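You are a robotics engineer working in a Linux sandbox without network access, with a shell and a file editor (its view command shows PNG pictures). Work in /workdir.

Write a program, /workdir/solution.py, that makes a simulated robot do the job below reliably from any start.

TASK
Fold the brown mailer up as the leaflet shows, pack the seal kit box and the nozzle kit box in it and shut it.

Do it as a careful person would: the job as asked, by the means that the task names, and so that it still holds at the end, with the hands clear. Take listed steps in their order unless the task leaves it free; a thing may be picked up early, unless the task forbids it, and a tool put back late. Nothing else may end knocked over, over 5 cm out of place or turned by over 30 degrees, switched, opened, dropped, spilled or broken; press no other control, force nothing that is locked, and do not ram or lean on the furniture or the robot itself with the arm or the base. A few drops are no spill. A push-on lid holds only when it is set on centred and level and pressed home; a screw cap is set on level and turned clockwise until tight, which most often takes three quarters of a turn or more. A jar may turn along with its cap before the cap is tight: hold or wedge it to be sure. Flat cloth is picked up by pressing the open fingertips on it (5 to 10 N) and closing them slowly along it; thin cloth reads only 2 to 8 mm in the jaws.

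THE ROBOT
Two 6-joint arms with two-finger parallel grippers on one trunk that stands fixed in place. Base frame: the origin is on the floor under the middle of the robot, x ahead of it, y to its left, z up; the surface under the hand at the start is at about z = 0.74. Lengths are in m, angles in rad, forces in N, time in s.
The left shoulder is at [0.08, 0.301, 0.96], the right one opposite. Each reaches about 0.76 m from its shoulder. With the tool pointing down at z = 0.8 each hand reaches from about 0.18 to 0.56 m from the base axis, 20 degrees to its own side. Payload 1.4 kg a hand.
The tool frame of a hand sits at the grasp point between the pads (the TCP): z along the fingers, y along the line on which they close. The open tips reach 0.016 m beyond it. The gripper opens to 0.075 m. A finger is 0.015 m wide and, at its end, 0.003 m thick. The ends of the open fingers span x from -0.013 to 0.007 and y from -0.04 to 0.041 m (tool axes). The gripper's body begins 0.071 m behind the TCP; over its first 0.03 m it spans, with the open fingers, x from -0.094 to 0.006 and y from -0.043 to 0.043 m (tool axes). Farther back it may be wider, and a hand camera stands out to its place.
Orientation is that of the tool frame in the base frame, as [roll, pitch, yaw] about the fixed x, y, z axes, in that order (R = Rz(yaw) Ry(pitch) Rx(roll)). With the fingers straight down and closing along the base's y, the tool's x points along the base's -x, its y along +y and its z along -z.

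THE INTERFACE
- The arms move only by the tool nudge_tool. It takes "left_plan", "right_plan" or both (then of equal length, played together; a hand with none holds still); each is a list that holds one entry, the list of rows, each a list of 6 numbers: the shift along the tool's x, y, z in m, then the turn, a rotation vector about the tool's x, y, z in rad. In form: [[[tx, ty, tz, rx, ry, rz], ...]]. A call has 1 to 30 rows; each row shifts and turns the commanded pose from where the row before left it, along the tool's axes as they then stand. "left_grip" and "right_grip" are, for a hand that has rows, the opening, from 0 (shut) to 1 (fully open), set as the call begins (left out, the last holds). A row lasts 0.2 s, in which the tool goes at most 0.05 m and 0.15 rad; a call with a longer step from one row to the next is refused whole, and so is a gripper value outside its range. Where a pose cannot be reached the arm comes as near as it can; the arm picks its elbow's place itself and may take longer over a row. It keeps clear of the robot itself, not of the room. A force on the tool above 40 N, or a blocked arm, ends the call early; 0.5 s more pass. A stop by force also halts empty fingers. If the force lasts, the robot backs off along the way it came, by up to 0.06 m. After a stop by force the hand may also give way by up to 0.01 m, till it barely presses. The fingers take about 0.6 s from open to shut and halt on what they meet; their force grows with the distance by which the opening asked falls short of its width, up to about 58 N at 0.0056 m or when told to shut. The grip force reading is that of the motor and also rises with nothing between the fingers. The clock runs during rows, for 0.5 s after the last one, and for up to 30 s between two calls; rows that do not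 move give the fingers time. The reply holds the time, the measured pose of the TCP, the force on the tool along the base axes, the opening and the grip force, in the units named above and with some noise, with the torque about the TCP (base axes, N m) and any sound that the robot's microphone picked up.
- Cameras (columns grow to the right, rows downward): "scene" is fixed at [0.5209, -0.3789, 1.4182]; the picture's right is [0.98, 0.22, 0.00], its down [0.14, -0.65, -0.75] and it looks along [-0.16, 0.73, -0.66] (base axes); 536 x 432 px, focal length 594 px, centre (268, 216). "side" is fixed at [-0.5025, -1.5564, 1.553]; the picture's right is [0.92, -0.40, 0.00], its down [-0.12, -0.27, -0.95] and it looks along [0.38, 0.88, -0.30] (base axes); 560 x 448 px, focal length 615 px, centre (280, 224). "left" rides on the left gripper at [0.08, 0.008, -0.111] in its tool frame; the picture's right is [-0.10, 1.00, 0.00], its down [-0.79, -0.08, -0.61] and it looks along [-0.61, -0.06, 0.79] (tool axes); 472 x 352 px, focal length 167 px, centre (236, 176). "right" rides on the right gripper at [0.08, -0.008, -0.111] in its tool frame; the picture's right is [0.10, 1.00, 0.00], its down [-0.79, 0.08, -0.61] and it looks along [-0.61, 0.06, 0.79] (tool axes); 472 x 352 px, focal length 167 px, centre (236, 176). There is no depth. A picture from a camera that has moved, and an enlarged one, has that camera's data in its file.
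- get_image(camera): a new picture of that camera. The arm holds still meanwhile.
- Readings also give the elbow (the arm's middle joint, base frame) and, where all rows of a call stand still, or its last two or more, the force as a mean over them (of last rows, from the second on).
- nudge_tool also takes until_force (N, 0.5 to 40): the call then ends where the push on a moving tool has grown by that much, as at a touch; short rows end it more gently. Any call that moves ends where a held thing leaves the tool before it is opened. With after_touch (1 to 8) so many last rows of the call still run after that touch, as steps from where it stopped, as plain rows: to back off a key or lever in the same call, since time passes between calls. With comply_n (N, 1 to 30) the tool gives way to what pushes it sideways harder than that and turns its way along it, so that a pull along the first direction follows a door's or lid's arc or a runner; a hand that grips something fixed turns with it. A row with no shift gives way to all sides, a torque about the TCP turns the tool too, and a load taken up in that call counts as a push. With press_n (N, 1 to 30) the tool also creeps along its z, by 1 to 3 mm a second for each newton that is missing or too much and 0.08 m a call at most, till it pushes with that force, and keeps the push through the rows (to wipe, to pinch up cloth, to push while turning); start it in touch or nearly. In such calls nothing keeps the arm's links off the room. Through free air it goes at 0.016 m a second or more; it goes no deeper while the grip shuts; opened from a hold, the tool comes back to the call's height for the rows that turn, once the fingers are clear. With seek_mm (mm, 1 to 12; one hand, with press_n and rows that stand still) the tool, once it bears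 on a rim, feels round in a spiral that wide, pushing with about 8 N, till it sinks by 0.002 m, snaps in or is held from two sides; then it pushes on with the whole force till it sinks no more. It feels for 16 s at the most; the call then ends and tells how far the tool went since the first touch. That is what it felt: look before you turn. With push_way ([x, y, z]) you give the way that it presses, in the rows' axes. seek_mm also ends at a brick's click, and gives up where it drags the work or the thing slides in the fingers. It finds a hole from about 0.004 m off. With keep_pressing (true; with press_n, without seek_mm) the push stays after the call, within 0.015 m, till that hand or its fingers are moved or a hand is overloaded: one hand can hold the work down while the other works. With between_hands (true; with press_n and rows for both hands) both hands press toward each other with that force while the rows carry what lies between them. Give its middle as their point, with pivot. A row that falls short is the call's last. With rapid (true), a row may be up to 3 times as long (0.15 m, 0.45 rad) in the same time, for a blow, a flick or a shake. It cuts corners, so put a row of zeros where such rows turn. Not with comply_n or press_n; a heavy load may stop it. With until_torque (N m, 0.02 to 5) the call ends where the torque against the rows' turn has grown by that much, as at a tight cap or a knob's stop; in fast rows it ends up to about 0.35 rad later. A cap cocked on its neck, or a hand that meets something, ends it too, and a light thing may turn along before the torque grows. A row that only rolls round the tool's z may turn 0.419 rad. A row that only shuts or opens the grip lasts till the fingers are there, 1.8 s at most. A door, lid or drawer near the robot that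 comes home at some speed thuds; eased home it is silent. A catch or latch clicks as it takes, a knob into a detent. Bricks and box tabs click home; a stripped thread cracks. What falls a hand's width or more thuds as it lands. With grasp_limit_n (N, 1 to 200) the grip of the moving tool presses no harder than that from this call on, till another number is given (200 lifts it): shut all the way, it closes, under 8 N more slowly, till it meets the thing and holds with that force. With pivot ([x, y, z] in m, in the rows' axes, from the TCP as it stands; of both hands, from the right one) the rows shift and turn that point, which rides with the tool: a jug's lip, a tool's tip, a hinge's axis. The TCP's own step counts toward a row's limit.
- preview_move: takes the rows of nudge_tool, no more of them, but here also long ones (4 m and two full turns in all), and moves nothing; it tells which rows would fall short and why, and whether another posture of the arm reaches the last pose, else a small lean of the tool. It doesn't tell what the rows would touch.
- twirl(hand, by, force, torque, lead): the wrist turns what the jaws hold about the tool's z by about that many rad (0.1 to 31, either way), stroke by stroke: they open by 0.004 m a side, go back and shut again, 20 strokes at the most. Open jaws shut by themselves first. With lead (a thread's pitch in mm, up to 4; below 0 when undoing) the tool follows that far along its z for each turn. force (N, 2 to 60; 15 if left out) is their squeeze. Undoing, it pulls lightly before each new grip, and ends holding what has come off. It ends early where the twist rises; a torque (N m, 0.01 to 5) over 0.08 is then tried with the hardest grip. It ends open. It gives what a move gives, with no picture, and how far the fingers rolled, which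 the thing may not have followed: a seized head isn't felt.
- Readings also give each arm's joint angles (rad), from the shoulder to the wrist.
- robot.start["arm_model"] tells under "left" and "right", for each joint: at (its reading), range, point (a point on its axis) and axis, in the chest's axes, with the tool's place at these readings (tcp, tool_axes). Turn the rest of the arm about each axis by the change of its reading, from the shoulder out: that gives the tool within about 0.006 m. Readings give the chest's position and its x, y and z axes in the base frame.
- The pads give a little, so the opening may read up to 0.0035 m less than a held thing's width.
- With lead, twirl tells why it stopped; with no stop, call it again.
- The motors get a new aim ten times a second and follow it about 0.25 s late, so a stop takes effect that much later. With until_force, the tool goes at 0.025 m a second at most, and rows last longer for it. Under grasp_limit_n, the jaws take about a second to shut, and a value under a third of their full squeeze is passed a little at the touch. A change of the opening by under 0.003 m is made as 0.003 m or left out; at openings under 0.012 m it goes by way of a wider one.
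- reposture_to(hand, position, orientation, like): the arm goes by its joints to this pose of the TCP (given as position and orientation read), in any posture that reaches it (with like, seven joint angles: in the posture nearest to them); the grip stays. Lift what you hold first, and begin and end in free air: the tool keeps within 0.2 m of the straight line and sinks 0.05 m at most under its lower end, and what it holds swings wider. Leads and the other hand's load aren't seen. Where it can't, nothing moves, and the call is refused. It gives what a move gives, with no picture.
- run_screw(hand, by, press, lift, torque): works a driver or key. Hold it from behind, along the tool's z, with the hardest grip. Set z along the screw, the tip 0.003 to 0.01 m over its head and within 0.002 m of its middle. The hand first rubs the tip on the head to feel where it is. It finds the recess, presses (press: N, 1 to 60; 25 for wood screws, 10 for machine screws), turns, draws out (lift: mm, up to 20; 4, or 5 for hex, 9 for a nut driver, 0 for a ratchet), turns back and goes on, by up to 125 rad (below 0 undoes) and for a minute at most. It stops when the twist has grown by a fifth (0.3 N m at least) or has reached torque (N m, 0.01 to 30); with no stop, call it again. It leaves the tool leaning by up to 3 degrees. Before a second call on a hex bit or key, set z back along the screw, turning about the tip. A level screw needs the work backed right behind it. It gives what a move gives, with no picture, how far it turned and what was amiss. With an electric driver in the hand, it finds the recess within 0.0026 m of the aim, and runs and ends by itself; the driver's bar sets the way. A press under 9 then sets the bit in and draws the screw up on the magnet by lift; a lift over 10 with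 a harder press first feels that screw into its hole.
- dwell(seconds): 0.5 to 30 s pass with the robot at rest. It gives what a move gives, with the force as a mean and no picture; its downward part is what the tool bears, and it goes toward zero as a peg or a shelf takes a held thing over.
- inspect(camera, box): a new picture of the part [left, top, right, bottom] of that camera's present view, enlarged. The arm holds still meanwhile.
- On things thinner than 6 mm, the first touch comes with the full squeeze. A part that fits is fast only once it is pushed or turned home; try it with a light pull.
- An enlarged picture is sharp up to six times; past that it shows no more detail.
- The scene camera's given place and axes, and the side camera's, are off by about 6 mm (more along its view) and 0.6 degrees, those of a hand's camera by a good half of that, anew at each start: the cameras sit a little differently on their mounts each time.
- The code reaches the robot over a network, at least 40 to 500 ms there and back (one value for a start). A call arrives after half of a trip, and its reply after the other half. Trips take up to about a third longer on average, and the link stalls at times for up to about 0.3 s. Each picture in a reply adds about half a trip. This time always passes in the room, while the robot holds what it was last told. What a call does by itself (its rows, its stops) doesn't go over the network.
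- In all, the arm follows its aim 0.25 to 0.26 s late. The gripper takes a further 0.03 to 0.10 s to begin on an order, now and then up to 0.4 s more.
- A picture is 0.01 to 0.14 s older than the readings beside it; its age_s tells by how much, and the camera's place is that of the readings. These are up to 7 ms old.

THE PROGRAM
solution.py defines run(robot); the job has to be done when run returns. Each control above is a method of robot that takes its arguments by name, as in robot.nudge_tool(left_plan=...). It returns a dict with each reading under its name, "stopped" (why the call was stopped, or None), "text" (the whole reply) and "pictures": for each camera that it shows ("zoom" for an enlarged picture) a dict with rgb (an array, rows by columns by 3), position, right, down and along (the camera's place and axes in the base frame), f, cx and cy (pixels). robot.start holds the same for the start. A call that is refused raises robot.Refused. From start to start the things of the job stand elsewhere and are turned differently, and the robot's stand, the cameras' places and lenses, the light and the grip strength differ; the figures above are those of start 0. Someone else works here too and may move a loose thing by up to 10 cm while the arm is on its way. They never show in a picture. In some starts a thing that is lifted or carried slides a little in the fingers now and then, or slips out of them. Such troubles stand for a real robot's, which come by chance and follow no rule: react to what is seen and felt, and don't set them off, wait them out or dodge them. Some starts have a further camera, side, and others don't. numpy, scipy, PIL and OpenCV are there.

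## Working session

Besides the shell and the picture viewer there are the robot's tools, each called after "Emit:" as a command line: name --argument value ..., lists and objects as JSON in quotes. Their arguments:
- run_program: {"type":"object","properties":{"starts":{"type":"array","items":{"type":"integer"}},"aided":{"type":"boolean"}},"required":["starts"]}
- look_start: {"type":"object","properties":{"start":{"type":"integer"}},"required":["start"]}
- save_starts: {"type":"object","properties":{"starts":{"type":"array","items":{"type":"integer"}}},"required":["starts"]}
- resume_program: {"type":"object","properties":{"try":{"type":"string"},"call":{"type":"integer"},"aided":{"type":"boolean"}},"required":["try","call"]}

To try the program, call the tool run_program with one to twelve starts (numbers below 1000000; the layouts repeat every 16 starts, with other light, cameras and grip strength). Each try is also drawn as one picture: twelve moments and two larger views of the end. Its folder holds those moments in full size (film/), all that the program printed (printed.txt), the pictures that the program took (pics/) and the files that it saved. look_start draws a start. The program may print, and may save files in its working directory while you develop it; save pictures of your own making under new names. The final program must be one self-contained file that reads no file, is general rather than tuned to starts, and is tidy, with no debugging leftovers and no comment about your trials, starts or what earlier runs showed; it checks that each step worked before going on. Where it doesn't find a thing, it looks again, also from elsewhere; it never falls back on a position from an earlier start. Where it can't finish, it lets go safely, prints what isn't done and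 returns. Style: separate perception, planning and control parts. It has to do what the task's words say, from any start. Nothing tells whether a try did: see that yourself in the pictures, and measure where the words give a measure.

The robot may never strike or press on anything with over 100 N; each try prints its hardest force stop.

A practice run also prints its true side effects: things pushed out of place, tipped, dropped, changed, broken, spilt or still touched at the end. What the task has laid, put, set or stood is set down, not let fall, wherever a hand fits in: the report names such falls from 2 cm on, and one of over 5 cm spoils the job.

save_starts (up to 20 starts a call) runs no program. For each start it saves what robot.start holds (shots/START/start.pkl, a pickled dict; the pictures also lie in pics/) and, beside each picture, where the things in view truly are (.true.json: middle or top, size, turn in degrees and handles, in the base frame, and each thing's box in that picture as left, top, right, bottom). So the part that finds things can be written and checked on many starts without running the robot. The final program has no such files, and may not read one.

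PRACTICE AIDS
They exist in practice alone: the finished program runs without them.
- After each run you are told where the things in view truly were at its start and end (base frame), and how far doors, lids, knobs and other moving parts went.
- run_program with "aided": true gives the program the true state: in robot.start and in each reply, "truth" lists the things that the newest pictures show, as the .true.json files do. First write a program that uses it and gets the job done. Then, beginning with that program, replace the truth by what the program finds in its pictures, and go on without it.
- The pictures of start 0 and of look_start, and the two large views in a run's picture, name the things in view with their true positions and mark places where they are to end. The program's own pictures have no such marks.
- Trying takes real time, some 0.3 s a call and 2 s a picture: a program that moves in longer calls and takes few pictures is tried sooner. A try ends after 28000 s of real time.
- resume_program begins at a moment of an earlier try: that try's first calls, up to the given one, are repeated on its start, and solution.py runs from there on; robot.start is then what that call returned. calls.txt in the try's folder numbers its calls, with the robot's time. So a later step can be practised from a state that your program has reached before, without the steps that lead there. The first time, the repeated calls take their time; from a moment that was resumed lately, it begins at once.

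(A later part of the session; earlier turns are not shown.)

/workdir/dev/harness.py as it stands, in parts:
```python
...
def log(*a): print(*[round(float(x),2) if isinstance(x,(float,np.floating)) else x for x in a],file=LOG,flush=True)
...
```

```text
truly, parts that move: brown mailer left front ear turns from 90 (shut) to 0 (open) degrees: -0 at the start, -24 to 162.5 on the way, 89.4 at the end; brown mailer front wall turns from 90 (shut) to 0 (open) degrees: 0 at the start, 0 to 146.9 on the way, 89.2 at the end; brown mailer left outer wall turns from 90 (shut) to 0 (open) degrees: -0 at the start, -0.1 to 90.6 on the way, 89.6 at the end; brown mailer left wall top turns from 90 (shut) to 0 (open) degrees: -0 at the start, -0 to 94.1 on the way, 90.2 at the end; brown mailer left inner wall turns from 90 (shut) to 0 (open) degrees: -0 at the start, -0 to 111.9 on the way, 89.1 at the end; brown mailer right inner wall turns from 90 (shut) to 0 (open) degrees: -0 at the start, -0.1 to 102.3 on the way, 86.4 at the end; brown mailer right front ear turns from 90 (shut) to 0 (open) degrees: -0 at the start, -24 to 151.2 on the way, 89.4 at the end; brown mailer back wall turns from 90 (shut) to 0 (open) degrees: -0 at the start, -0.1 to 139.6 on the way, 91.2 at the end
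raising the tuck flap: the tuck flap did not come up
raising the tuck flap: the tuck flap did not come up
raising the tuck flap: the tuck flap did not come up
rolling in the right side wall: the finger has jammed

start 133: the program ran to its end; ended at 1784 s after 896 calls; force stops 0; side effects: none; picture: runs/106_start133/film.png
truly, at the start (base frame, m): brown mailer middle [0.436, -0.169, 0.741], turned -129.0 degrees; seal kit box middle [0.695, -0.013, 0.75], turned 29.0 degrees; brown mailer inside top [0.439, -0.172, 0.743], turned -129.0 degrees; nozzle kit box middle [0.397, -0.498, 0.75], turned -132.0 degrees; port cap middle [0.168, -0.5, 0.751], turned -135.0 degrees; port cap middle [0.124, -0.544, 0.751], turned -135.0 degrees; port cap middle [0.211, -0.456, 0.751], turned -135.0 degrees; inlet valve middle [0.252, -0.511, 0.753], turned -135.0 degrees; port cap middle [0.08, -0.588, 0.751], turned -135.0 degrees; inlet valve middle [0.295, -0.554, 0.753], turned -110.0 degrees; port cap middle [0.036, -0.631, 0.751], turned -135.0 degrees; inlet valve middle [0.337, -0.596, 0.753], turned -85.0 degrees; outlet valve middle [0.047, -0.716, 0.753], turned -135.0 degrees; port cap middle [-0.008, -0.675, 0.751], turned -135.0 degrees; outlet valve middle [0.09, -0.759, 0.753], turned -110.0 degrees; brown mailer right inner wall middle [0.318, -0.317, 0.741], turned to -0.0 degrees (shut 90.0, open 0.0)
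truly, at the end (base frame, m): brown mailer middle [0.397, -0.16, 0.741], turned -121.0 degrees; seal kit box middle [0.394, -0.159, 0.753], turned 59.0 degrees; brown mailer inside top [0.401, -0.162, 0.743], turned -121.0 degrees; nozzle kit box middle [0.394, -0.159, 0.773], turned -121.0 degrees; inlet valve middle [0.295, -0.554, 0.753], turned -110.0 degrees; inlet valve middle [0.337, -0.596, 0.753], turned -85.0 degrees; inlet valve middle [0.252, -0.511, 0.753], turned -135.0 degrees; port cap middle [0.211, -0.456, 0.751], turned -135.0 degrees; port cap middle [0.168, -0.5, 0.751], turned -135.0 degrees; port cap middle [0.124, -0.544, 0.751], turned -135.0 degrees; leaflet middle [0.411, -0.804, 0.873], turned -135.0 degrees; port cap middle [0.08, -0.588, 0.751], turned -135.0 degrees; port cap middle [0.036, -0.631, 0.751], turned -135.0 degrees; brown mailer left front ear middle [0.415, -0.072, 0.772], turned to 89.4 degrees (shut 90.0, open 0.0); brown mailer right wall top middle [0.353, -0.234, 0.805], turned to 86.4 degrees (shut 90.0, open 0.0); brown mailer left wall top middle [0.441, -0.087, 0.804], turned to 91.9 degrees (shut 90.0, open 0.0)
truly, parts that move: brown mailer right inner wall turns from 90 (shut) to 0 (open) degrees: -0 at the start, -0.1 to 110.4 on the way, 93 at the end; brown mailer right lid wing turns from 90 (shut) to 0 (open) degrees: 0 at the start, 0 to 153.7 on the way, 91.6 at the end; brown mailer right back ear turns from 90 (shut) to 0 (open) degrees: 0 at the start, -27.8 to 146.3 on the way, 89.4 at the end; brown mailer right wall top turns from 90 (shut) to 0 (open) degrees: -0 at the start, -0 to 99 on the way, 86.4 at the end; brown mailer right outer wall turns from 90 (shut) to 0 (open) degrees: -0 at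 the start, -0.1 to 90.4 on the way, 89.6 at the end; brown mailer front wall turns from 90 (shut) to 0 (open) degrees: 0 at the start, 0 to 145.2 on the way, 89.2 at the end; brown mailer left front ear turns from 90 (shut) to 0 (open) degrees: -0 at the start, -19.9 to 157.3 on the way, 89.4 at the end; brown mailer right front ear turns from 90 (shut) to 0 (open) degrees: -0 at the start, -19.9 to 163.9 on the way, 89.4 at the end
raising the tuck flap: the tuck flap did not come up

start 134: the program ran to its end; ended at 1665 s after 846 calls; force stops 1, the hardest at 40 N; side effects: none; picture: runs/106_start134/film.png
truly, at the start (base frame, m): brown mailer middle [0.46, -0.192, 0.741], turned -107.0 degrees; seal kit box middle [0.728, -0.091, 0.75], turned 170.0 degrees; brown mailer inside top [0.464, -0.193, 0.743], turned -107.0 degrees; nozzle kit box middle [0.366, -0.459, 0.75], turned 64.0 degrees; brown mailer right front ear middle [0.351, -0.272, 0.741], turned to -0.0 degrees (shut 90.0, open 0.0); brown mailer right inner wall middle [0.406, -0.373, 0.741], turned to -0.0 degrees (shut 90.0, open 0.0); brown mailer right wall top middle [0.415, -0.341, 0.741], turned to -0.0 degrees (shut 90.0, open 0.0); brown mailer right outer wall middle [0.425, -0.307, 0.741], turned to -0.0 degrees (shut 90.0, open 0.0); port cap middle [0.211, -0.456, 0.751], turned -135.0 degrees; brown mailer left front ear middle [0.413, -0.066, 0.741], turned to -0.0 degrees (shut 90.0, open 0.0); inlet valve middle [0.252, -0.511, 0.753], turned -135.0 degrees; brown mailer front wall middle [0.381, -0.169, 0.741], turned to 0.0 degrees (shut 90.0, open 0.0); inlet valve middle [0.295, -0.554, 0.753], turned -110.0 degrees; port cap middle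 [0.168, -0.5, 0.751], turned -135.0 degrees; brown mailer right back ear middle [0.507, -0.319, 0.741], turned to 0.0 degrees (shut 90.0, open 0.0); brown mailer left outer wall middle [0.495, -0.077, 0.741], turned to -0.0 degrees (shut 90.0, open 0.0)
truly, at the end (base frame, m): brown mailer middle [0.452, -0.092, 0.741], turned -111.0 degrees; seal kit box middle [0.448, -0.094, 0.753], turned -110.0 degrees; brown mailer inside top [0.455, -0.093, 0.743], turned -111.0 degrees; nozzle kit box middle [0.449, -0.092, 0.773], turned 70.0 degrees; port cap middle [0.211, -0.456, 0.751], turned -135.0 degrees; inlet valve middle [0.252, -0.511, 0.753], turned -135.0 degrees; port cap middle [0.168, -0.5, 0.751], turned -135.0 degrees; inlet valve middle [0.295, -0.554, 0.753], turned -110.0 degrees; port cap middle [0.124, -0.544, 0.751], turned -135.0 degrees; inlet valve middle [0.337, -0.596, 0.753], turned -85.0 degrees; port cap middle [0.08, -0.588, 0.751], turned -135.0 degrees; port cap middle [0.036, -0.631, 0.751], turned -135.0 degrees; brown mailer left front ear middle [0.454, -0.002, 0.772], turned to 89.4 degrees (shut 90.0, open 0.0); brown mailer left wall top middle [0.482, -0.012, 0.804], turned to 92.4 degrees (shut 90.0, open 0.0); outlet valve middle [0.047, -0.716, 0.753], turned -135.0 degrees; brown mailer left outer wall middle [0.483, -0.009, 0.773], turned to 89.6 degrees (shut 90.0, open 0.0)
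truly, parts that move: brown mailer right front ear turns from 90 (shut) to 0 (open) degrees: -0 at the start, -18.4 to 163.4 on the way, 89.4 at the end; brown mailer right inner wall turns from 90 (shut) to 0 (open) degrees: -0 at the start, -0.1 to 109.7 on the way, 93.4 at the end; brown mailer right wall top turns from 90 (shut) to 0 (open) degrees: -0 at the start, -0.1 to 99 on the way, 85.9 at the end; brown mailer right outer wall turns from 90 (shut) to 0 (open) degrees: -0 at the start, -0 to 90.4 on the way, 89.6 at the end; brown mailer left front ear turns from 90 (shut) to 0 (open) degrees: -0 at the start, -18.4 to 157.8 on the way, 89.4 at the end; brown mailer front wall turns from 90 (shut) to 0 (open) degrees: 0 at the start, 0 to 144.6 on the way, 89.2 at the end; brown mailer right back ear turns from 90 (shut) to 0 (open) degrees: 0 at the start, -25 to 154.4 on the way, 89.5 at the end; brown mailer left outer wall turns from 90 (shut) to 0 (open) degrees: -0 at the start, -0.1 to 90.4 on the way, 89.6 at the end
raising the front flap: a move ended early: stopped in row 5 (right hand): the force on the tool passed its limit at 40 N (the readings are from after the stop); the commanded pose is now the measured one

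start 143: the program ran to its end; ended at 1932 s after 943 calls; force stops 0; side effects: none; picture: runs/106_start143/film.png
truly, at the start (base frame, m): brown mailer middle [0.471, -0.102, 0.741], turned -106.0 degrees; seal kit box middle [0.745, 0.119, 0.75], turned 130.0 degrees; brown mailer inside top [0.475, -0.103, 0.743], turned -106.0 degrees; nozzle kit box middle [0.462, -0.394, 0.75], turned 1.0 degrees; inlet valve middle [0.373, -0.49, 0.753], turned -85.0 degrees; inlet valve middle [0.33, -0.448, 0.753], turned -110.0 degrees; leaflet middle [0.446, -0.698, 0.873], turned -135.0 degrees; inlet valve middle [0.288, -0.405, 0.753], turned -135.0 degrees; outlet valve middle [0.168, -0.695, 0.753], turned -85.0 degrees; port cap middle [0.159, -0.438, 0.751], turned -135.0 degrees; outlet valve middle [0.125, -0.653, 0.753], turned -110.0 degrees; port cap middle [0.115, -0.482, 0.751], turned -135.0 degrees; port cap middle [0.203, -0.394, 0.751], turned -135.0 degrees; outlet valve middle [0.083, -0.61, 0.753], turned -135.0 degrees; port cap middle [0.071, -0.525, 0.751], turned -135.0 degrees; port cap middle [0.247, -0.35, 0.751], turned -135.0 degrees
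truly, at the end (base frame, m): brown mailer middle [0.395, -0.089, 0.741], turned -118.0 degrees; seal kit box middle [0.392, -0.085, 0.753], turned 63.0 degrees; brown mailer inside top [0.398, -0.091, 0.743], turned -118.0 degrees; nozzle kit box middle [0.39, -0.086, 0.773], turned 63.0 degrees; port cap middle [0.203, -0.394, 0.751], turned -135.0 degrees; port cap middle [0.159, -0.438, 0.751], turned -135.0 degrees; inlet valve middle [0.288, -0.405, 0.753], turned -135.0 degrees; inlet valve middle [0.33, -0.448, 0.753], turned -110.0 degrees; port cap middle [0.247, -0.35, 0.751], turned -135.0 degrees; port cap middle [0.115, -0.482, 0.751], turned -135.0 degrees; inlet valve middle [0.373, -0.49, 0.753], turned -85.0 degrees; port cap middle [0.071, -0.525, 0.751], turned -135.0 degrees; brown mailer left wall top middle [0.434, -0.014, 0.805], turned to 89.9 degrees (shut 90.0, open 0.0); brown mailer left front ear middle [0.408, 0.0, 0.772], turned to 89.4 degrees (shut 90.0, open 0.0); outlet valve middle [0.083, -0.61, 0.753], turned -135.0 degrees; outlet valve middle [0.125, -0.653, 0.753], turned -110.0 degrees
truly, parts that move: brown mailer right inner wall turns from 90 (shut) to 0 (open) degrees: -0 at the start, -0.1 to 110.9 on the way, 86.3 at the end; brown mailer right wall top turns from 90 (shut) to 0 (open) degrees: -0 at the start, -0.1 to 99.3 on the way, 93 at the end; brown mailer right back ear turns from 90 (shut) to 0 (open) degrees: 0 at the start, -24.7 to 157.8 on the way, 89.4 at the end; brown mailer right outer wall turns from 90 (shut) to 0 (open) degrees: -0 at the start, -1.7 to 90.4 on the way, 89.6 at the end; brown mailer right lid wing turns from 90 (shut) to 0 (open) degrees: 0 at the start, 0 to 160.1 on the way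, 94.9 at the end; brown mailer left inner wall turns from 90 (shut) to 0 (open) degrees: -0 at the start, -0 to 112.6 on the way, 89.4 at the end; brown mailer left wall top turns from 90 (shut) to 0 (open) degrees: -0 at the start, -0 to 98.9 on the way, 89.9 at the end; brown mailer left front ear turns from 90 (shut) to 0 (open) degrees: -0 at the start, -20.8 to 162.7 on the way, 89.4 at the end
raising the front flap: the front flap did not come up
raising the front flap: the front flap did not come up
raising the tuck flap: the tuck flap did not come up
raising the tuck flap: the tuck flap did not come up
```

```bash
cd /workdir; for r in runs/106_*; do echo "== $r $(grep -c STEP $r/log.txt) $(tail -3 $r/log.txt | tr '\n' ' ' | cut -c1-200)"; grep "TROUBLE\|ABORT\|lost\|leant\|ASKEW\|thud" $r/log.txt | grep -v "did not come up" | cut -c1-110 | uniq -c; grep "^STEP" $r/log.txt | sed -E 's/STEP (.*) (left|right) [0-9.]+( .*)?$/\1/' | sort | uniq -c | awk '$1>1' | tr -s ' ' | tr '\n' ';'; echo; done
```

```text
== runs/106_start112 30 FINISHED END lt=92 took 2953.65 
 2 folding the right wing; 4 moving the mailer; 2 raising the front flap; 2 raising the tuck flap;
== runs/106_start114 35 FINISHED END lfe=90 lo=90 lt=90 li=90 took 3514.04 
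      1 TROUBLE a move ended early: stopped in row 5 (left hand): the force on the tool passed its limit at 40 N (the 
      1 TROUBLE the finger has jammed
 2 folding the right wing; 8 moving the mailer; 3 raising the front flap; 3 raising the tuck flap; 2 rolling in the right side wall;
== runs/106_start115 33 FINISHED END lt=92 rfe=89 rbe=90 rw=90 ro=90 rt=88 ri=91 took 2834.21 
      1 TROUBLE a move ended early: stopped in row 5 (right hand): the force on the tool passed its limit at 40 N (the
 6 moving the mailer; 3 raising the front flap; 3 raising the tuck flap;
== runs/106_start126 29 FINISHED END lfe=89 lw=91 lo=90 lt=91 li=88 rbe=90 rt=88 took 2718.37 
 4 moving the mailer; 2 raising the front flap; 2 raising the tuck flap;
== runs/106_start128 34 FINISHED END lo=90 lt=91 took 3406.02 
 2 folding the left wing; 6 moving the mailer; 2 raising the front flap; 4 raising the tuck flap;
== runs/106_start130 41 FINISHED END ro=90 rt=88 took 4542.76 
      1 TROUBLE the finger has jammed
 5 folding the left wing; 4 folding the right wing; 10 moving the mailer; 2 raising the tuck flap; 2 rolling in the right side wall;
== runs/106_start132 45 FINISHED END rbe=90 rw=94 ro=90 rt=93 ri=86 took 3647.03 
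      1    ! 791 the left forearm leant on something, up to 7 N
      1    ! 793 the left forearm leant on something, up to 10 N
      1    ! 795 the left forearm leant on something, up to 10 N
      1 TROUBLE the finger has jammed
 11 moving the mailer; 4 raising the tuck flap; 2 rolling in the right side wall; 9 standing the back wall upright;
== runs/106_start133 29 FINISHED END lfe=89 lt=92 rt=86 took 2912.81 
      1    ! 699 the right forearm leant on something, up to 6 N
      1    ! 700 the right forearm leant on something, up to 6 N
      1    ! 701 the right forearm leant on something, up to 8 N
 6 moving the mailer; 2 raising the tuck flap;
== runs/106_start134 28 FINISHED END lfe=89 lo=90 lt=92 took 2682.08 
      1 TROUBLE a move ended early: stopped in row 5 (right hand): the force on the tool passed its limit at 40 N (the
 5 moving the mailer; 2 raising the front flap;
== runs/106_start143 33 FINISHED END lfe=89 lt=90 took 3053.71 
 2 folding the right front ear; 6 moving the mailer; 3 raising the front flap; 3 raising the tuck flap;
== runs/106_start96 35 FINISHED END lbe=90 lo=90 lt=86 rt=93 took 3605.68 
 2 folding the left wing; 2 folding the right front ear; 6 moving the mailer; 2 raising the front flap; 4 raising the tuck flap;
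== runs/106_start98 29 FINISHED END lfe=90 lo=90 lt=91 took 2854.27 
      1 TROUBLE a move ended early: stopped in row 6 (left hand): the force on the tool passed its limit at 40 N (the 
 5 moving the mailer; 3 raising the front flap; 2 raising the tuck flap;
```

```bash
cd /workdir; python3 - <<'E'
import glob,cv2,numpy as np
ims=[]
for r in sorted(glob.glob('runs/106_*')):
    f=sorted(glob.glob(r+'/s[0-9][0-9][0-9].png'))[-1]; im=cv2.resize(cv2.imread(f),(400,320),interpolation=cv2.INTER_AREA); cv2.putText(im,r[14:],(300,18),0,.6,(0,255,0),2); ims.append(im)
cv2.imwrite('w/a.png',np.vstack([np.hstack(ims[k:k+4]) for k in (0,4,8)]))
E
awk '/STEP rolling in the right/{f=1} f' runs/106_start132/log.txt | grep -v "fit_kit\|settled" | cut -c1-150 | head -75
```

```text
STEP rolling in the right side wall right 9.6 y=-6.0 flip=1.0 pitch=-30.0 steep=1.0
   [860] 55 lead [ -0.7 -18.2] L err[-1.7 -2.2 -0.7] w8.8 R err[-12.2   1.2  23.4] w75.0 dM=[ 0.6 -0.1  0.4] lt=92 li=88 rfe=91 ro=90 rt=32 ri=14
TROUBLE the finger has jammed
   [862] trouble L err[-16.1  -2.6  -0.9] w9.1 R err[-17.    9.4  47.6] w66.6 dM=[-18.7   4.9   4.2] lt=94 li=86 rfe=95 ro=90 rt=25 ri=14
   ! 865 stopped in row 6 (right hand): the held thing left the tool; the commanded pose is now the measured one
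   look68 [873] t=2560 ag=0.93/742 dM=[-27.9   5.6   2. ] ro=51 ri=16 ERR [-1.1  0.2 -0.5] ri+11
   places 5113 911 tried 7 rough 6.77 best 8.2 rolling in the right side wall
MOVE [395.8 186.5 -98.3] [360. 220. -70.]
STEP moving the mailer left 0.1 x=28.0 flip=-1.0 pitch=0.0
   [883] part L err[1.3 2.  3.1] w2.6 
   [884] part L err[1.1 1.1 3.2] w2.6 
   [885] eased L err[1.2 0.9 2.7] w3.2 
   look70 [894] t=2634 ag=0.96/732 dM=[ 0.7  1.9 -0.3] front=91 rfe=87 ro=49 rt=3 ERR [-1.1  0.7 -0.5] 
STEP rolling in the right side wall right 5.7 y=-6.0 flip=1.0 pitch=-30.0 steep=0.0
   [918] 55 lead [ 1.  -4.7] L err[-0.6 -0.4  1.1] w2.7 R err[-4.1 -1.3  5.3] w75.0 dM=[ 1.1 -1.7  0.3] front=89 li=88 ro=90 rt=37
   [923] 120 lead [ -7.6 -14.7] L err[-1.  -0.3  1.2] w2.7 R err[ 0.1 12.2 15.6] w51.7 dM=[ 0.4 -0.6  0.6] front=88 li=88 rfe=90 ro=90 rt=99 ri=14
   [927] 160 lead [-12.8 -14.3] L err[-1.1 -0.3  1.2] w2.7 R err[-1.6 14.4 13.5] w29.3 dM=[-0.  -0.4  0.7] front=88 li=88 ro=90 rt=98 ri=61
   ! 928 stopped in row 2 (right hand): the held thing left the tool; the commanded pose is now the measured one
   ! 931 stopped in row 2 (right hand): the held thing left the tool; the commanded pose is now the measured one
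   [934] pinched L err[-1.4  0.5  1. ] w2.7 R err[-0.6  5.2  6.3] w8.7 dM=[0.7 0.  0.3] front=88 li=88 rbe=90 ro=90 rt=79 ri=101
   ! 939 heard: click
   [940] again L err[-1.4  0.6  1. ] w2.7 R err[-0.1  0.1  2.5] w8.8 dM=[ 0.7 -0.   0.3] front=88 li=88 rbe=90 ro=90 rt=81 ri=99
   [942] opened L err[-1.4  0.6  1. ] w2.7 R err[-0.7 -0.3  1.1] w37.8 dM=[ 0.6 -0.4  0.3] front=89 li=88 rbe=90 ro=90 rt=81 ri=98
   [944] left L err[-1.4  0.6  1. ] w2.7 R err[-1.8 -0.  -3.4] w37.8 dM=[ 0.6 -0.4  0.3] front=89 li=88 rbe=90 ro=90 rt=81 ri=98
   look72 [954] t=2784 ag=0.94/666 dM=[-0.9  0.7 -0. ] ro=89 rt=90 ri=90 ERR [-1.1  1.1 -0.5] 
   saved 15 call 958
STEP locking the right side wall left 0.2 at=[ 5.1 -2.3  0. ]
   [965] pressed L err[-0.9 -3.  -5.7] w0.0 
   look74 [973] t=2823 ag=0.93/661 dM=[ 0.3 -0.   0. ] rfe=90 rbe=90 ERR [-0.7  1.1 -0.5] 
   saved 16 call 977
   places 5708 5708 tried 1 rough 0.0 best 0.76 drawing the seal kit box nearer
MOVE [362.5 220.8 -70.3] [362.5 220.8 -70.3]
STEP drawing the seal kit box nearer left 0.7 at=[1.7 2.3 0. ] out=[0. 0. 0.] kit=[571.8 568.8 740. ]
   [982] pressed L err[-0.1 -4.9 -4.8] w0.0 
   [983] dragged L err[-0.3 -3.6 -5. ] w0.0 
   [984] dragged L err[ 0.5 -4.3 -4.9] w0.0 
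   [985] dragged L err[ 1.1 -3.4 -4.9] w0.0 
   look77 [990] t=2854 ag=0.92/660 dM=[ 0.1 -0.  -0. ]  ERR [-0.6  1.1 -0.5] 
   saved 17 call 997
   places 5567 5566 tried 19 rough 3.4 best 4.09 packing the seal kit box
MOVE [362.6 220.7 -70.3] [320. 140. -30.]
STEP moving the mailer left 0.1 x=28.0 flip=-1.0 pitch=0.0
   [1006] part L err[-0.4  2.   3.1] w2.6 
   [1007] part L err[-0.4  2.9  3.2] w2.6 
   [1008] eased L err[-0.3  3.   2.8] w2.9 
   look80 [1018] t=2914 ag=0.89/597 dM=[-1.   2.8  0.2] front=87 ERR [-0.4  1.   0. ] 
STEP packing the seal kit box left 1.8
   [1029] grasped L err[1.9 1.6 3.2] w47.5 
   [1033] over L err[ 1.8 -0.2  3.3] w47.5 
   [1036] placed L err[-1.4  1.3  4.2] w47.5 
   look83 [1044] t=2971 ag=0.92/609 dM=[0.2 3.7 0.7] front=90 ERR [-0.3  1.1 -0.3] 
   saved 18 call 1048
   saved 19 call 1048
   places 5675 5674 tried 4 rough 2.68 best 3.04 packing the nozzle kit box
MOVE [322.5 146.1 -29.1] [360. 220. -20.]
STEP moving the mailer left 0.1 x=-28.0 flip=-1.0 pitch=0.0
   [1057] part L err[ 2.  -3.5  1.6] w2.5 
   [1058] part L err[-0.2 -2.5  1.6] w2.5 
   [1059] eased L err[ 0.7 -2.   1.4] w2.9 
   look85 [1069] t=3039 ag=0.94/658 dM=[-1.6 -2.7  0.1] front=87 ERR [ 0.3  1.6 -0.1] 
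STEP packing the nozzle kit box left 1.0
   [1077] grasped L err[1.2 0.3 3.1] w41.6 
   [1080] over L err[ 1.4 -1.6  3. ] w41.6 
   [1083] placed L err[-2.1  1.1  2.1] w41.6 
   look87 [1091] t=3091 ag=0.96/639 dM=[1.4 3.5 1.6] front=90 ERR [-0.   1.2 -0.4] 
   saved 20 call 1094
   places 8383 3886 tried 21 rough 2.77 best 3.84 folding the right wing
MOVE [360.1 220.9 -18.3] [380. 100.  60.]
STEP moving the mailer left 0.1 x=-28.0 flip=-1.0 pitch=0.0
   [1103] part L err[-1.4 -0.4  5. ] w2.6 
   [1104] part L err[-2.3  1.1  5. ] w2.6 
   [1105] eased L err[-2.4  1.5  4.5] w2.9 
   look89 [1114] t=3211 ag=0.94/629 dM=[-0.2  2.7 -0.5]  ERR [ 1.2  0.2 -0.6] 
STEP folding the left wing right 0.3 spot=[-119.  156.] follow=0.0
   [1128] held L err[ 0.5 -1.7  3.8] w2.5 R err[-1.9  8.9  2. ] w0.0 
```

View /workdir/w/a.png

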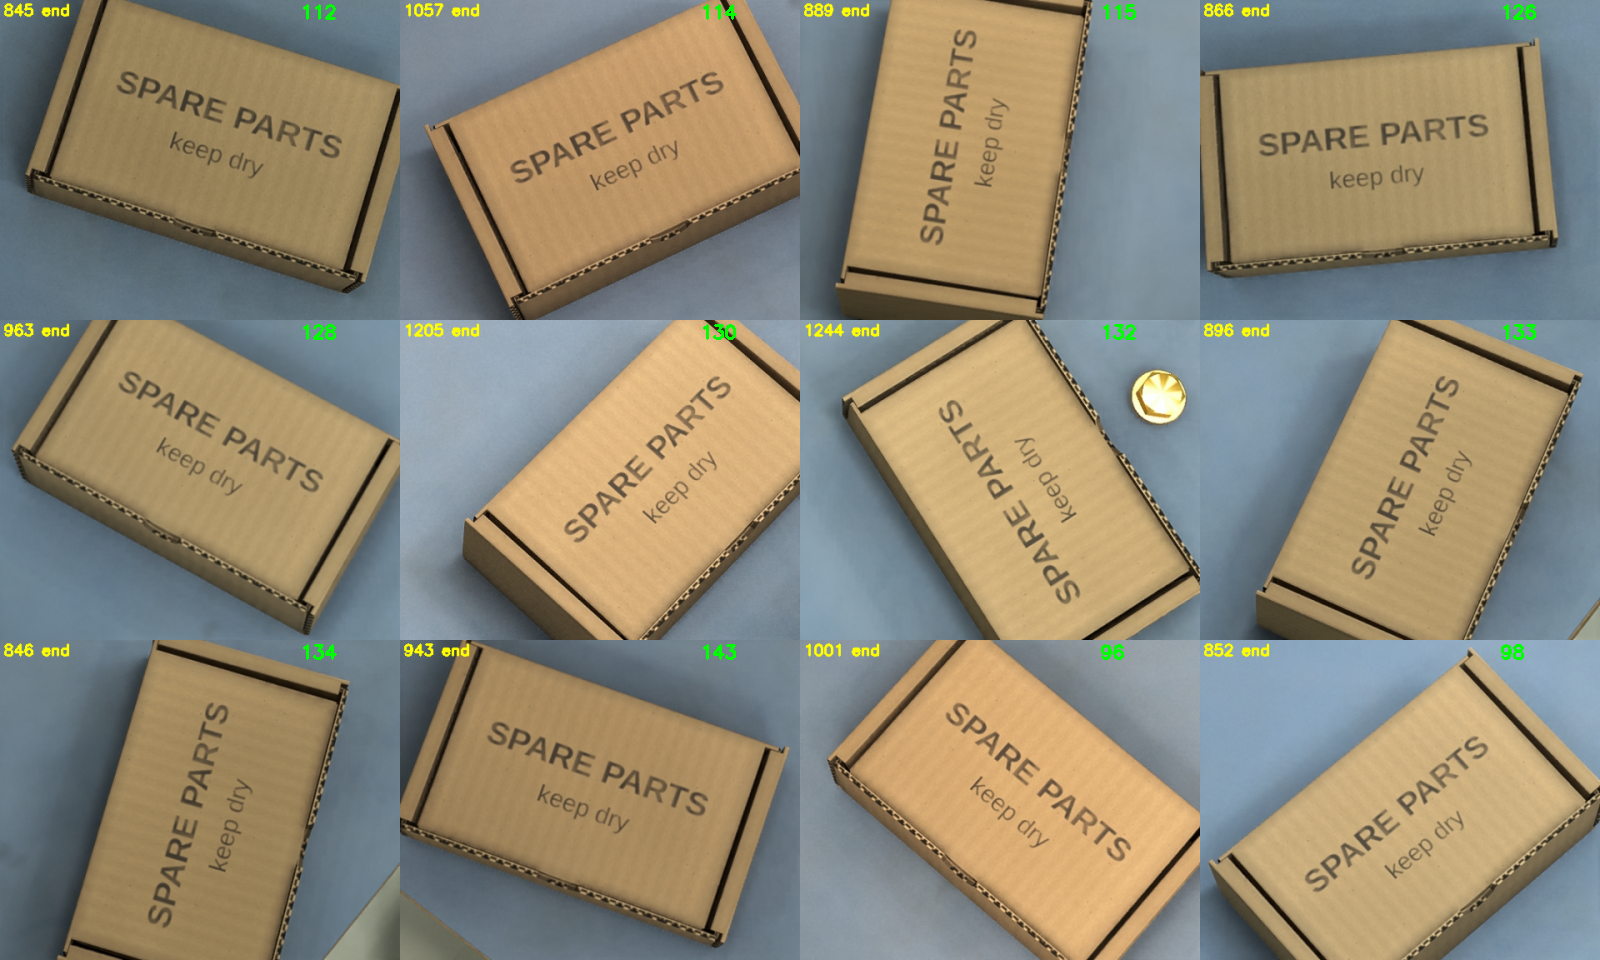

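```bash
cd /workdir; awk '/STEP standing/{f=1} /STEP rolling in the left/{f=0} f' runs/106_start132/log.txt | grep -v "fit_kit\|settled\|part \|eased" | cut -c1-150 | head -48; grep -B22 -m1 "STEP standing" runs/106_start132/log.txt | grep "STEP\|look" | cut -c1-150; sed -n '/^class Ear/,/^class Wrap/p' p/g_strokes.py
```

```text
STEP standing the back wall upright left 1.4 x=112.0 flip=1.0 pitch=-50.0
   [549] upright L err[ 0.2 -0.4  1.6] w2.1 
   look44 [558] t=1792 ag=0.92/870 dM=[0.4 1.4 0. ] back=83 ERR [-1.3  0.9 -0.2] 
STEP standing the back wall upright right 1.7 x=112.0 flip=1.0 pitch=-55.0
   [570] upright R err[ 0.7 -0.5  3.2] w2.0 
   look46 [578] t=1823 ag=0.94/883 dM=[-0.5  1.2  0.4]  ERR [-1.3  0.3 -0.1] 
   places 2267 73 tried 8 rough 13.02 best 20.44 standing the back wall upright
MOVE [365.7 226.5 -88.6] [365.7 226.5 -88.6]
STEP standing the back wall upright left 2.1 x=112.0 flip=1.0 pitch=-55.0
   [590] upright L err[1.  1.2 1.8] w2.1 
   look48 [599] t=1885 ag=0.94/845 dM=[2.1 2.6 0. ]  ERR [-1.5  0.6 -0. ] 
STEP standing the back wall upright right 2.4 x=119.0 flip=1.0 pitch=-50.0
   [610] upright R err[-0.8 -2.1  3.7] w1.8 
   look50 [618] t=1922 ag=0.94/874 dM=[-1.5 -0.2  0.6]  ERR [-1.2  0.6 -0.2] 
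STEP standing the back wall upright left 2.9 x=119.0 flip=1.0 pitch=-50.0
   [630] upright L err[ 1.7 -0.4  2.6] w2.0 
   look52 [639] t=1974 ag=0.94/848 dM=[ 1.7  1.9 -0.5]  ERR [-1.3  0.3 -0.3] 
   places 2258 50 tried 8 rough 14.12 best 22.56 rolling in the left side wall
MOVE [370.  224.3 -88.5] [370.  224.3 -88.5]
STEP standing the back wall upright left 3.1 x=-119.0 flip=-1.0 pitch=-45.0
   [650] upright L err[ 0.8 -0.4  0.4] w2.0 
   look54 [658] t=2033 ag=0.93/849 dM=[-0.1  0.6  0.1]  ERR [-1.4  0.6 -0.1] 
STEP standing the back wall upright right 3.2 x=119.0 flip=1.0 pitch=-50.0
   [669] upright R err[-2.1 -0.5  3.4] w1.8 
   look56 [677] t=2071 ag=0.96/913 dM=[-2.7 -1.2  1.2]  ERR [-1.3  0.8 -0.1] 
STEP standing the back wall upright left 3.7 x=119.0 flip=1.0 pitch=-50.0
   [689] upright L err[-0.1  1.   2.1] w2.0 
   look58 [698] t=2129 ag=0.94/880 dM=[ 1.9  2.3 -0.2]  ERR [-1.3  0.1 -0.4] 
   places 2206 72 tried 15 rough 13.88 best 22.08 standing the back wall upright
MOVE [371.7 225.2 -87.3] [ 380.  160. -100.]
STEP moving the mailer left 0.1 x=28.0 flip=-1.0 pitch=0.0
   look60 [720] t=2211 ag=0.92/835 dM=[-1.5  2.4  0.5]  ERR [-0.9 -0.5 -0.7] 
STEP standing the back wall upright left 0.8 x=-119.0 flip=-1.0 pitch=-50.0
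   [730] upright L err[0.2 0.4 1.5] w2.0 
   look62 [738] t=2247 ag=0.91/832 dM=[ 0.3  0.9 -0.3] back=83 ERR [-0.6  0.4  0.1] 
   saved 12 call 741
STEP folding the left front ear left 0.9 spot=[-122.  -63.] follow=0.0
   look38 [492] t=1643 ag=0.98/832 dM=[-0.7  0.3 -0.1] front=73 lfe=98 ERR [-0.9 -0.8 -0.3] 
STEP raising the left side wall left 0.1 x=-28.0 flip=1.0 pitch=0.0
   look40 [513] t=1687 ag=0.98/819 dM=[-0.3  0.8 -0. ] front=88 lo=25 ERR [-0.8 -0.  -0.3] 
STEP raising the right side wall left 0.4 x=28.0 flip=-1.0 pitch=-15.0
   look42 [537] t=1751 ag=0.94/807 dM=[-1.3  0.5  0.1] ro=21 rt=2 ri=2 ERR [-1.1  0.5 -0.2] 
STEP standing the back wall upright left 1.4 x=112.0 flip=1.0 pitch=-50.0
class Ear(Sweep):
    enough: float = 76
    PINNED = 14

    def spots(self):
        return [(122 * self.side, y * PANELS[PANELS[self.flap].parent].outward[1]) for y in (63, 70)]

    def holds(self, states):
        return pins([(-self.side * x, y, BOARD, x / 200) for x in (35, 55, 70) for y in (-20, -5, 10)], states[1::2])

    def done(self, scene):
        return scene.angles[self.flap] > self.enough


class Wing(Sweep):
    BEYOND, PINNED = 11, 8

    def spots(self):
        return [(119 * self.side, 156), (122 * self.side, 166)]

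    def holds(self, states):
        return wall_pinches(states[1::2])

    def done(self, scene):
        return scene.angles[self.flap] > 82


@dataclass
class Stand(Step):
    """One hand stands the back wall upright by one of its ears."""
    name = "standing the back wall upright"
    SHOWS = False

    def by_ear(self, side):
        notes = dict(zip(("x", "flip", "pitch"), grid(SIDES[side] * vec(112, 119), (1, -1), range(-60, 61, 5))))
        states = [self.angles] * 2 + [{**self.angles, "back": angle} for angle in ((self.angles["back"] + UPRIGHT) / 2, UPRIGHT, UPRIGHT)]
        tools = np.stack([panel_poses(state)[side + " back ear"] @ edge_grasps(notes, 91, 1) for state in states], 1)
        tools[:, [0, -1]] = tools[:, [0, -1]] @ pose(-32 * Z)
        return Strokes(tools, (24, 24, BOARD, BOARD, 24), states, (1 + tools[:, :, 2, 2]).mean(1),
                       held=tuple(name for name in PANELS if "ear" in name), notes=notes)

    def strokes(self):
        return self.by_ear("left") + self.by_ear("right")

    def outcome(self):
        return {"back": 87}

    def done(self, scene):
        return scene.angles["back"] > 83


@dataclass
class Wrap(Step):
```

```bash
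cd /workdir; awk '/STEP folding the left wing/{f=1} /STEP shutting/{f=0} f' runs/106_start130/log.txt | grep -v "fit_kit\|settled\|part \|eased" | cut -c1-160 | head -48; for r in 114 130; do grep -A4 -m1 "STEP rolling in the right" runs/106_start$r/log.txt | cut -c1-170; done; grep -h "STEP rolling" runs/106_*/log.txt | cut -c21-90 | sort -k5 -n | tail -9
```

```text
STEP folding the left wing left 0.5 spot=[-119.  156.] follow=0.2
   [845] held L err[-2.1 28.8 16.5] w0.0 R err[ 3.5 -1.8  1.9] w2.8 
   look57 [856] t=3074 ag=0.96/693 dM=[  1.4 -17.7   9.3] front=90 lid=13 tuck=-7 lw=13 ERR [ 0.4  0.2 -0.5] 
   places 9814 5290 tried 1 rough 0.59 best 3.01 folding the left wing
MOVE [329.9  57.1 -69.5] [329.9  57.1 -69.5]
STEP folding the left wing left 1.3 spot=[-119.  156.] follow=0.4
   [867] held L err[-5.6 26.1 14.3] w0.0 R err[2.6 0.6 1.4] w2.8 
   look58 [878] t=3245 ag=0.79/513 dM=[ -0.4 -17.7   9.3] tuck=-3 lw=21 rw=5 ERR [ 0.2 -0.8 -0.2] lw+6 rw+5
   look59 [883] t=3256 ag=0.99/701 dM=[-0.1  0.3  0. ] lid=19 tuck=-7 lw=15 rw=0 ERR [ 0.1 -0.5 -0.2] 
   places 9840 5156 tried 17 rough 2.22 best 3.66 folding the left wing
MOVE [313.4  51.5 -60.1] [320.  80. -80.]
STEP moving the mailer left 0.1 x=28.0 flip=-1.0 pitch=0.0
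   look60 [904] t=3398 ag=0.96/741 dM=[ 4.  -6.7  0.3]  ERR [-0.2 -0.9  0.3] 
STEP folding the left wing left 0.8 spot=[-119.  156.] follow=0.2
   [917] held L err[-1.3 20.7  8.7] w0.0 R err[ 4.9 -2.9 -0.1] w2.8 
   look61 [929] t=3530 ag=0.95/696 dM=[ -0.8 -20.    8.3]  ERR [ 0.   0.1 -0.4] 
   places 9864 5508 tried 18 rough 2.75 best 3.56 folding the right wing
MOVE [294.2  72.2 -71.4] [300.  20. -90.]
STEP moving the mailer left 0.1 x=28.0 flip=-1.0 pitch=0.0
   look62 [951] t=3645 ag=0.91/692 dM=[-1.5  1.8  0.9] front=87 tuck=-5 ERR [-0.2  1.  -0.1] 
STEP folding the left wing left 0.7 spot=[-119.  156.] follow=0.0
   [964] held L err[-3.8 21.4  8.1] w0.0 R err[ 8.7 -2.2  2.1] w2.8 
   look63 [975] t=3758 ag=0.95/641 dM=[  6.8 -18.    8.3] front=90 lid=20 tuck=-10 lw=21 ERR [ 0.2 -0.2  0.2] 
   places 9888 5357 tried 7 rough 2.3 best 3.61 folding the right wing
MOVE [283.9  14.5 -80.8] [283.9  14.5 -80.8]
STEP folding the left wing left 1.3 spot=[-119.  156.] follow=0.4
   [986] held L err[0.5 8.9 4.5] w0.0 R err[0.3 0.7 1.5] w2.8 
   look64 [997] t=3882 ag=0.89/585 dM=[-0.3 -1.5 -0.5] lid=12 tuck=-7 lw=92 ERR [ 0.2  0.3 -0.2] 
   saved 21 call 997
STEP folding the right wing right 2.2 spot=[119. 156.] follow=0.0
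   [1010] held L err[-2.9 -1.3  0.8] w2.8 R err[-2.4 13.9 12.1] w0.0 
   look65 [1022] t=3969 ag=0.93/534 dM=[  1.8 -16.5 -10.3] rw=5 ERR [-0.2  1.1 -0.5] 
   places 10082 7805 tried 4 rough 2.03 best 2.77 folding the right wing
MOVE [266.3  10.3 -91.5] [300.  20. -90.]
STEP moving the mailer left 1.9 x=-28.0 flip=-1.0 pitch=-15.0
   look66 [1040] t=4032 ag=0.94/592 dM=[ 2.  -8.4 -0.2]  ERR [ 0.   0.6 -0.2] 
STEP folding the right wing right 1.7 spot=[119. 156.] follow=0.2
   [1051] held L err[-8.2 -4.3  0.4] w2.8 R err[-1.2 16.5 12.7] w0.0 
   look67 [1062] t=4106 ag=0.96/586 dM=[ -9.2 -17.8  -7.9] rw=14 ERR [-0.   1.2 -0.1] 
   places 10128 7786 tried 19 rough 0.49 best 3.19 folding the right wing
MOVE [273.8  27.2 -98. ] [320.   0. -80.]
STEP moving the mailer left 0.8 x=-28.0 flip=-1.0 pitch=-15.0
   look68 [1080] t=4176 ag=0.97/632 dM=[ 0.9 -6.6 -0.3]  ERR [-0.   1.  -0.3] 
STEP folding the right wing right 1.2 spot=[119. 156.] follow=0.4
   [1092] held L err[-5.6 -2.3  1.4] w2.8 R err[18.8 28.8 10.8] w0.0 
   look69 [1104] t=4259 ag=0.97/612 dM=[ -4.6 -14.4  -5.8] lid=17 rw=28 ERR [-0.1  0.1 -0.1] 
STEP folding the right wing right 3.6 spot=[119. 156.] follow=0.4
   [1115] held L err[-1.8  0.5 -0.6] w2.8 R err[-2.9  8.2 10.5] w0.0 
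STEP rolling in the right side wall right 7.5 y=-6.0 flip=1.0 pitch=-30.0 steep=0.0
   [692] 55 lead [ 0.8 -7. ] L err[-2.2 -1.4  0.5] w2.9 R err[ 1.4 -2.7  4. ] w74.9 dM=[-0.5 -1.9  0.6] li=88 ro=67 rt=5
   [697] 120 lead [ -0.5 -17.5] L err[-2.9 -1.   0.4] w2.9 R err[-1.5  1.7 23.2] w51.5 dM=[-1.7 -1.5  0.7] li=88 ro=90 rt=5
   ! 698 stopped in row 3 (right hand): the held thing left the tool; the commanded pose is now the measured one
TROUBLE the finger has jammed
STEP rolling in the right side wall right 6.4 y=-6.0 flip=1.0 pitch=-30.0 steep=0.0
   [591] 55 lead [ 1.8 -3.7] L err[-1.8 -0.2  1.1] w2.8 R err[ 2.8 -3.1 -0.5] w75.0 dM=[-0.1 -0.7  0.6] lt=92 li=87 ro=67
   [596] 120 lead [ -0.9 -14.8] L err[-2.2  0.4  1.2] w2.8 R err[-1.5  2.9 19.9] w51.5 dM=[-1.  -0.1  0.9] lt=92 li=87 ro=90 rt=5 ri=2
   ! 597 stopped in row 2 (right hand): the held thing left the tool; the commanded pose is now the measured one
TROUBLE the finger has jammed
right side wall right 6.4 y=-6.0 flip=1.0 pitch=-30.0 steep=0.0
right side wall right 6.4 y=-6.0 flip=1.0 pitch=-30.0 steep=0.0
left side wall left 6.8 y=-6.0 flip=-1.0 pitch=-30.0 steep=0.0
right side wall right 6.9 y=-6.0 flip=1.0 pitch=-30.0 steep=1.0
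right side wall right 7.2 y=-6.0 flip=1.0 pitch=-30.0 steep=0.0
right side wall right 7.5 y=-6.0 flip=1.0 pitch=-30.0 steep=0.0
right side wall right 8.0 y=-6.0 flip=1.0 pitch=-30.0 steep=1.0
right side wall right 9.4 y=6.0 flip=1.0 pitch=-35.0 steep=0.0
right side wall right 9.6 y=-6.0 flip=1.0 pitch=-30.0 steep=1.0
```

```bash
cd /workdir; python3 - <<'E'
import glob,re
for key,name in (('creasing the back','back'),('creasing the front','front'),('standing the back','back')):
    v=[]
    for f in sorted(glob.glob('runs/10[456]_*/log.txt')):
        import pickle
        n={'creasing the back':'05','creasing the front':'04','standing the back':'12'}[key]
        try: d=pickle.load(open(f.replace('log.txt',n+'.st'),'rb'))
        except Exception as e: continue
        v.append((round(float(d['angles'][name])),f[5:8]+'_'+f.split('start')[1][:-8]))
    v.sort(); print(key,v[:7],[a for a,b in v[7:]])
E
grep -A3 "STEP creasing the back" runs/106_start132/log.txt | cut -c1-150; cat final.py; grep -n "^UPRIGHT" p/*.py
```

```text
creasing the back [(83, '104_102'), (83, '106_132'), (84, '105_127'), (85, '105_116'), (85, '105_118'), (85, '106_114'), (85, '106_133')] [85, 86, 86, 86, 86, 86, 86, 86, 86, 87, 87, 87, 87, 87, 87, 87, 87, 87, 88, 88, 88, 88, 88, 88, 88, 88, 88]
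creasing the front [(85, '104_103'), (85, '104_110'), (86, '105_115'), (86, '105_116'), (86, '105_121'), (86, '106_115'), (86, '106_134')] [87, 87, 87, 87, 87, 87, 87, 87, 87, 87, 87, 87, 87, 87, 88, 88, 88, 88, 88, 88, 88, 88, 88, 89, 89, 89, 89]
standing the back [(83, '106_132'), (85, '105_116'), (86, '104_100'), (87, '105_126'), (87, '106_114'), (87, '106_115'), (87, '106_126')] [87, 88, 88, 88, 88, 88, 88, 88, 88, 88, 88, 88, 88, 88, 88, 88, 88, 88, 88, 88, 89, 89, 89, 89, 89, 89, 90]
STEP creasing the back wall right 2.6 spot=[60. 97.] follow=0.2
   check 0.83 481 [-0.   0.2 -0. ]
   [365] held L err[-4.8  0.6 -5.7] w0.0 R err[ 4.4 11.8 -9.7] w0.0 
   look28 [375] t=1242 ag=0.89/794 dM=[ 0.8 -1.1 -0.4] back=83 tuck=18 ERR [ 0.1  0.8 -0.5] rw+5
#!/usr/bin/env python3
"""final.py: p/*.py without the dev lines -> solution.py"""
import glob,py_compile,re
src=''.join(l for f in sorted(glob.glob('/workdir/p/[a-z]_*.py')) for l in open(f) if not l.rstrip().endswith('#D'))
src=re.sub(r'\n{4,}','\n\n\n',src).rstrip()+'\n'
assert '#D' not in src and 'log(' not in src.replace('np.log(','').replace('# log(','')
open('/workdir/solution.py','w').write(src); py_compile.compile('/workdir/solution.py',doraise=True); print(len(src.splitlines()),'lines')
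p/g_strokes.py:5:UPRIGHT = 95        # a wall is stood up a little past the vertical
```

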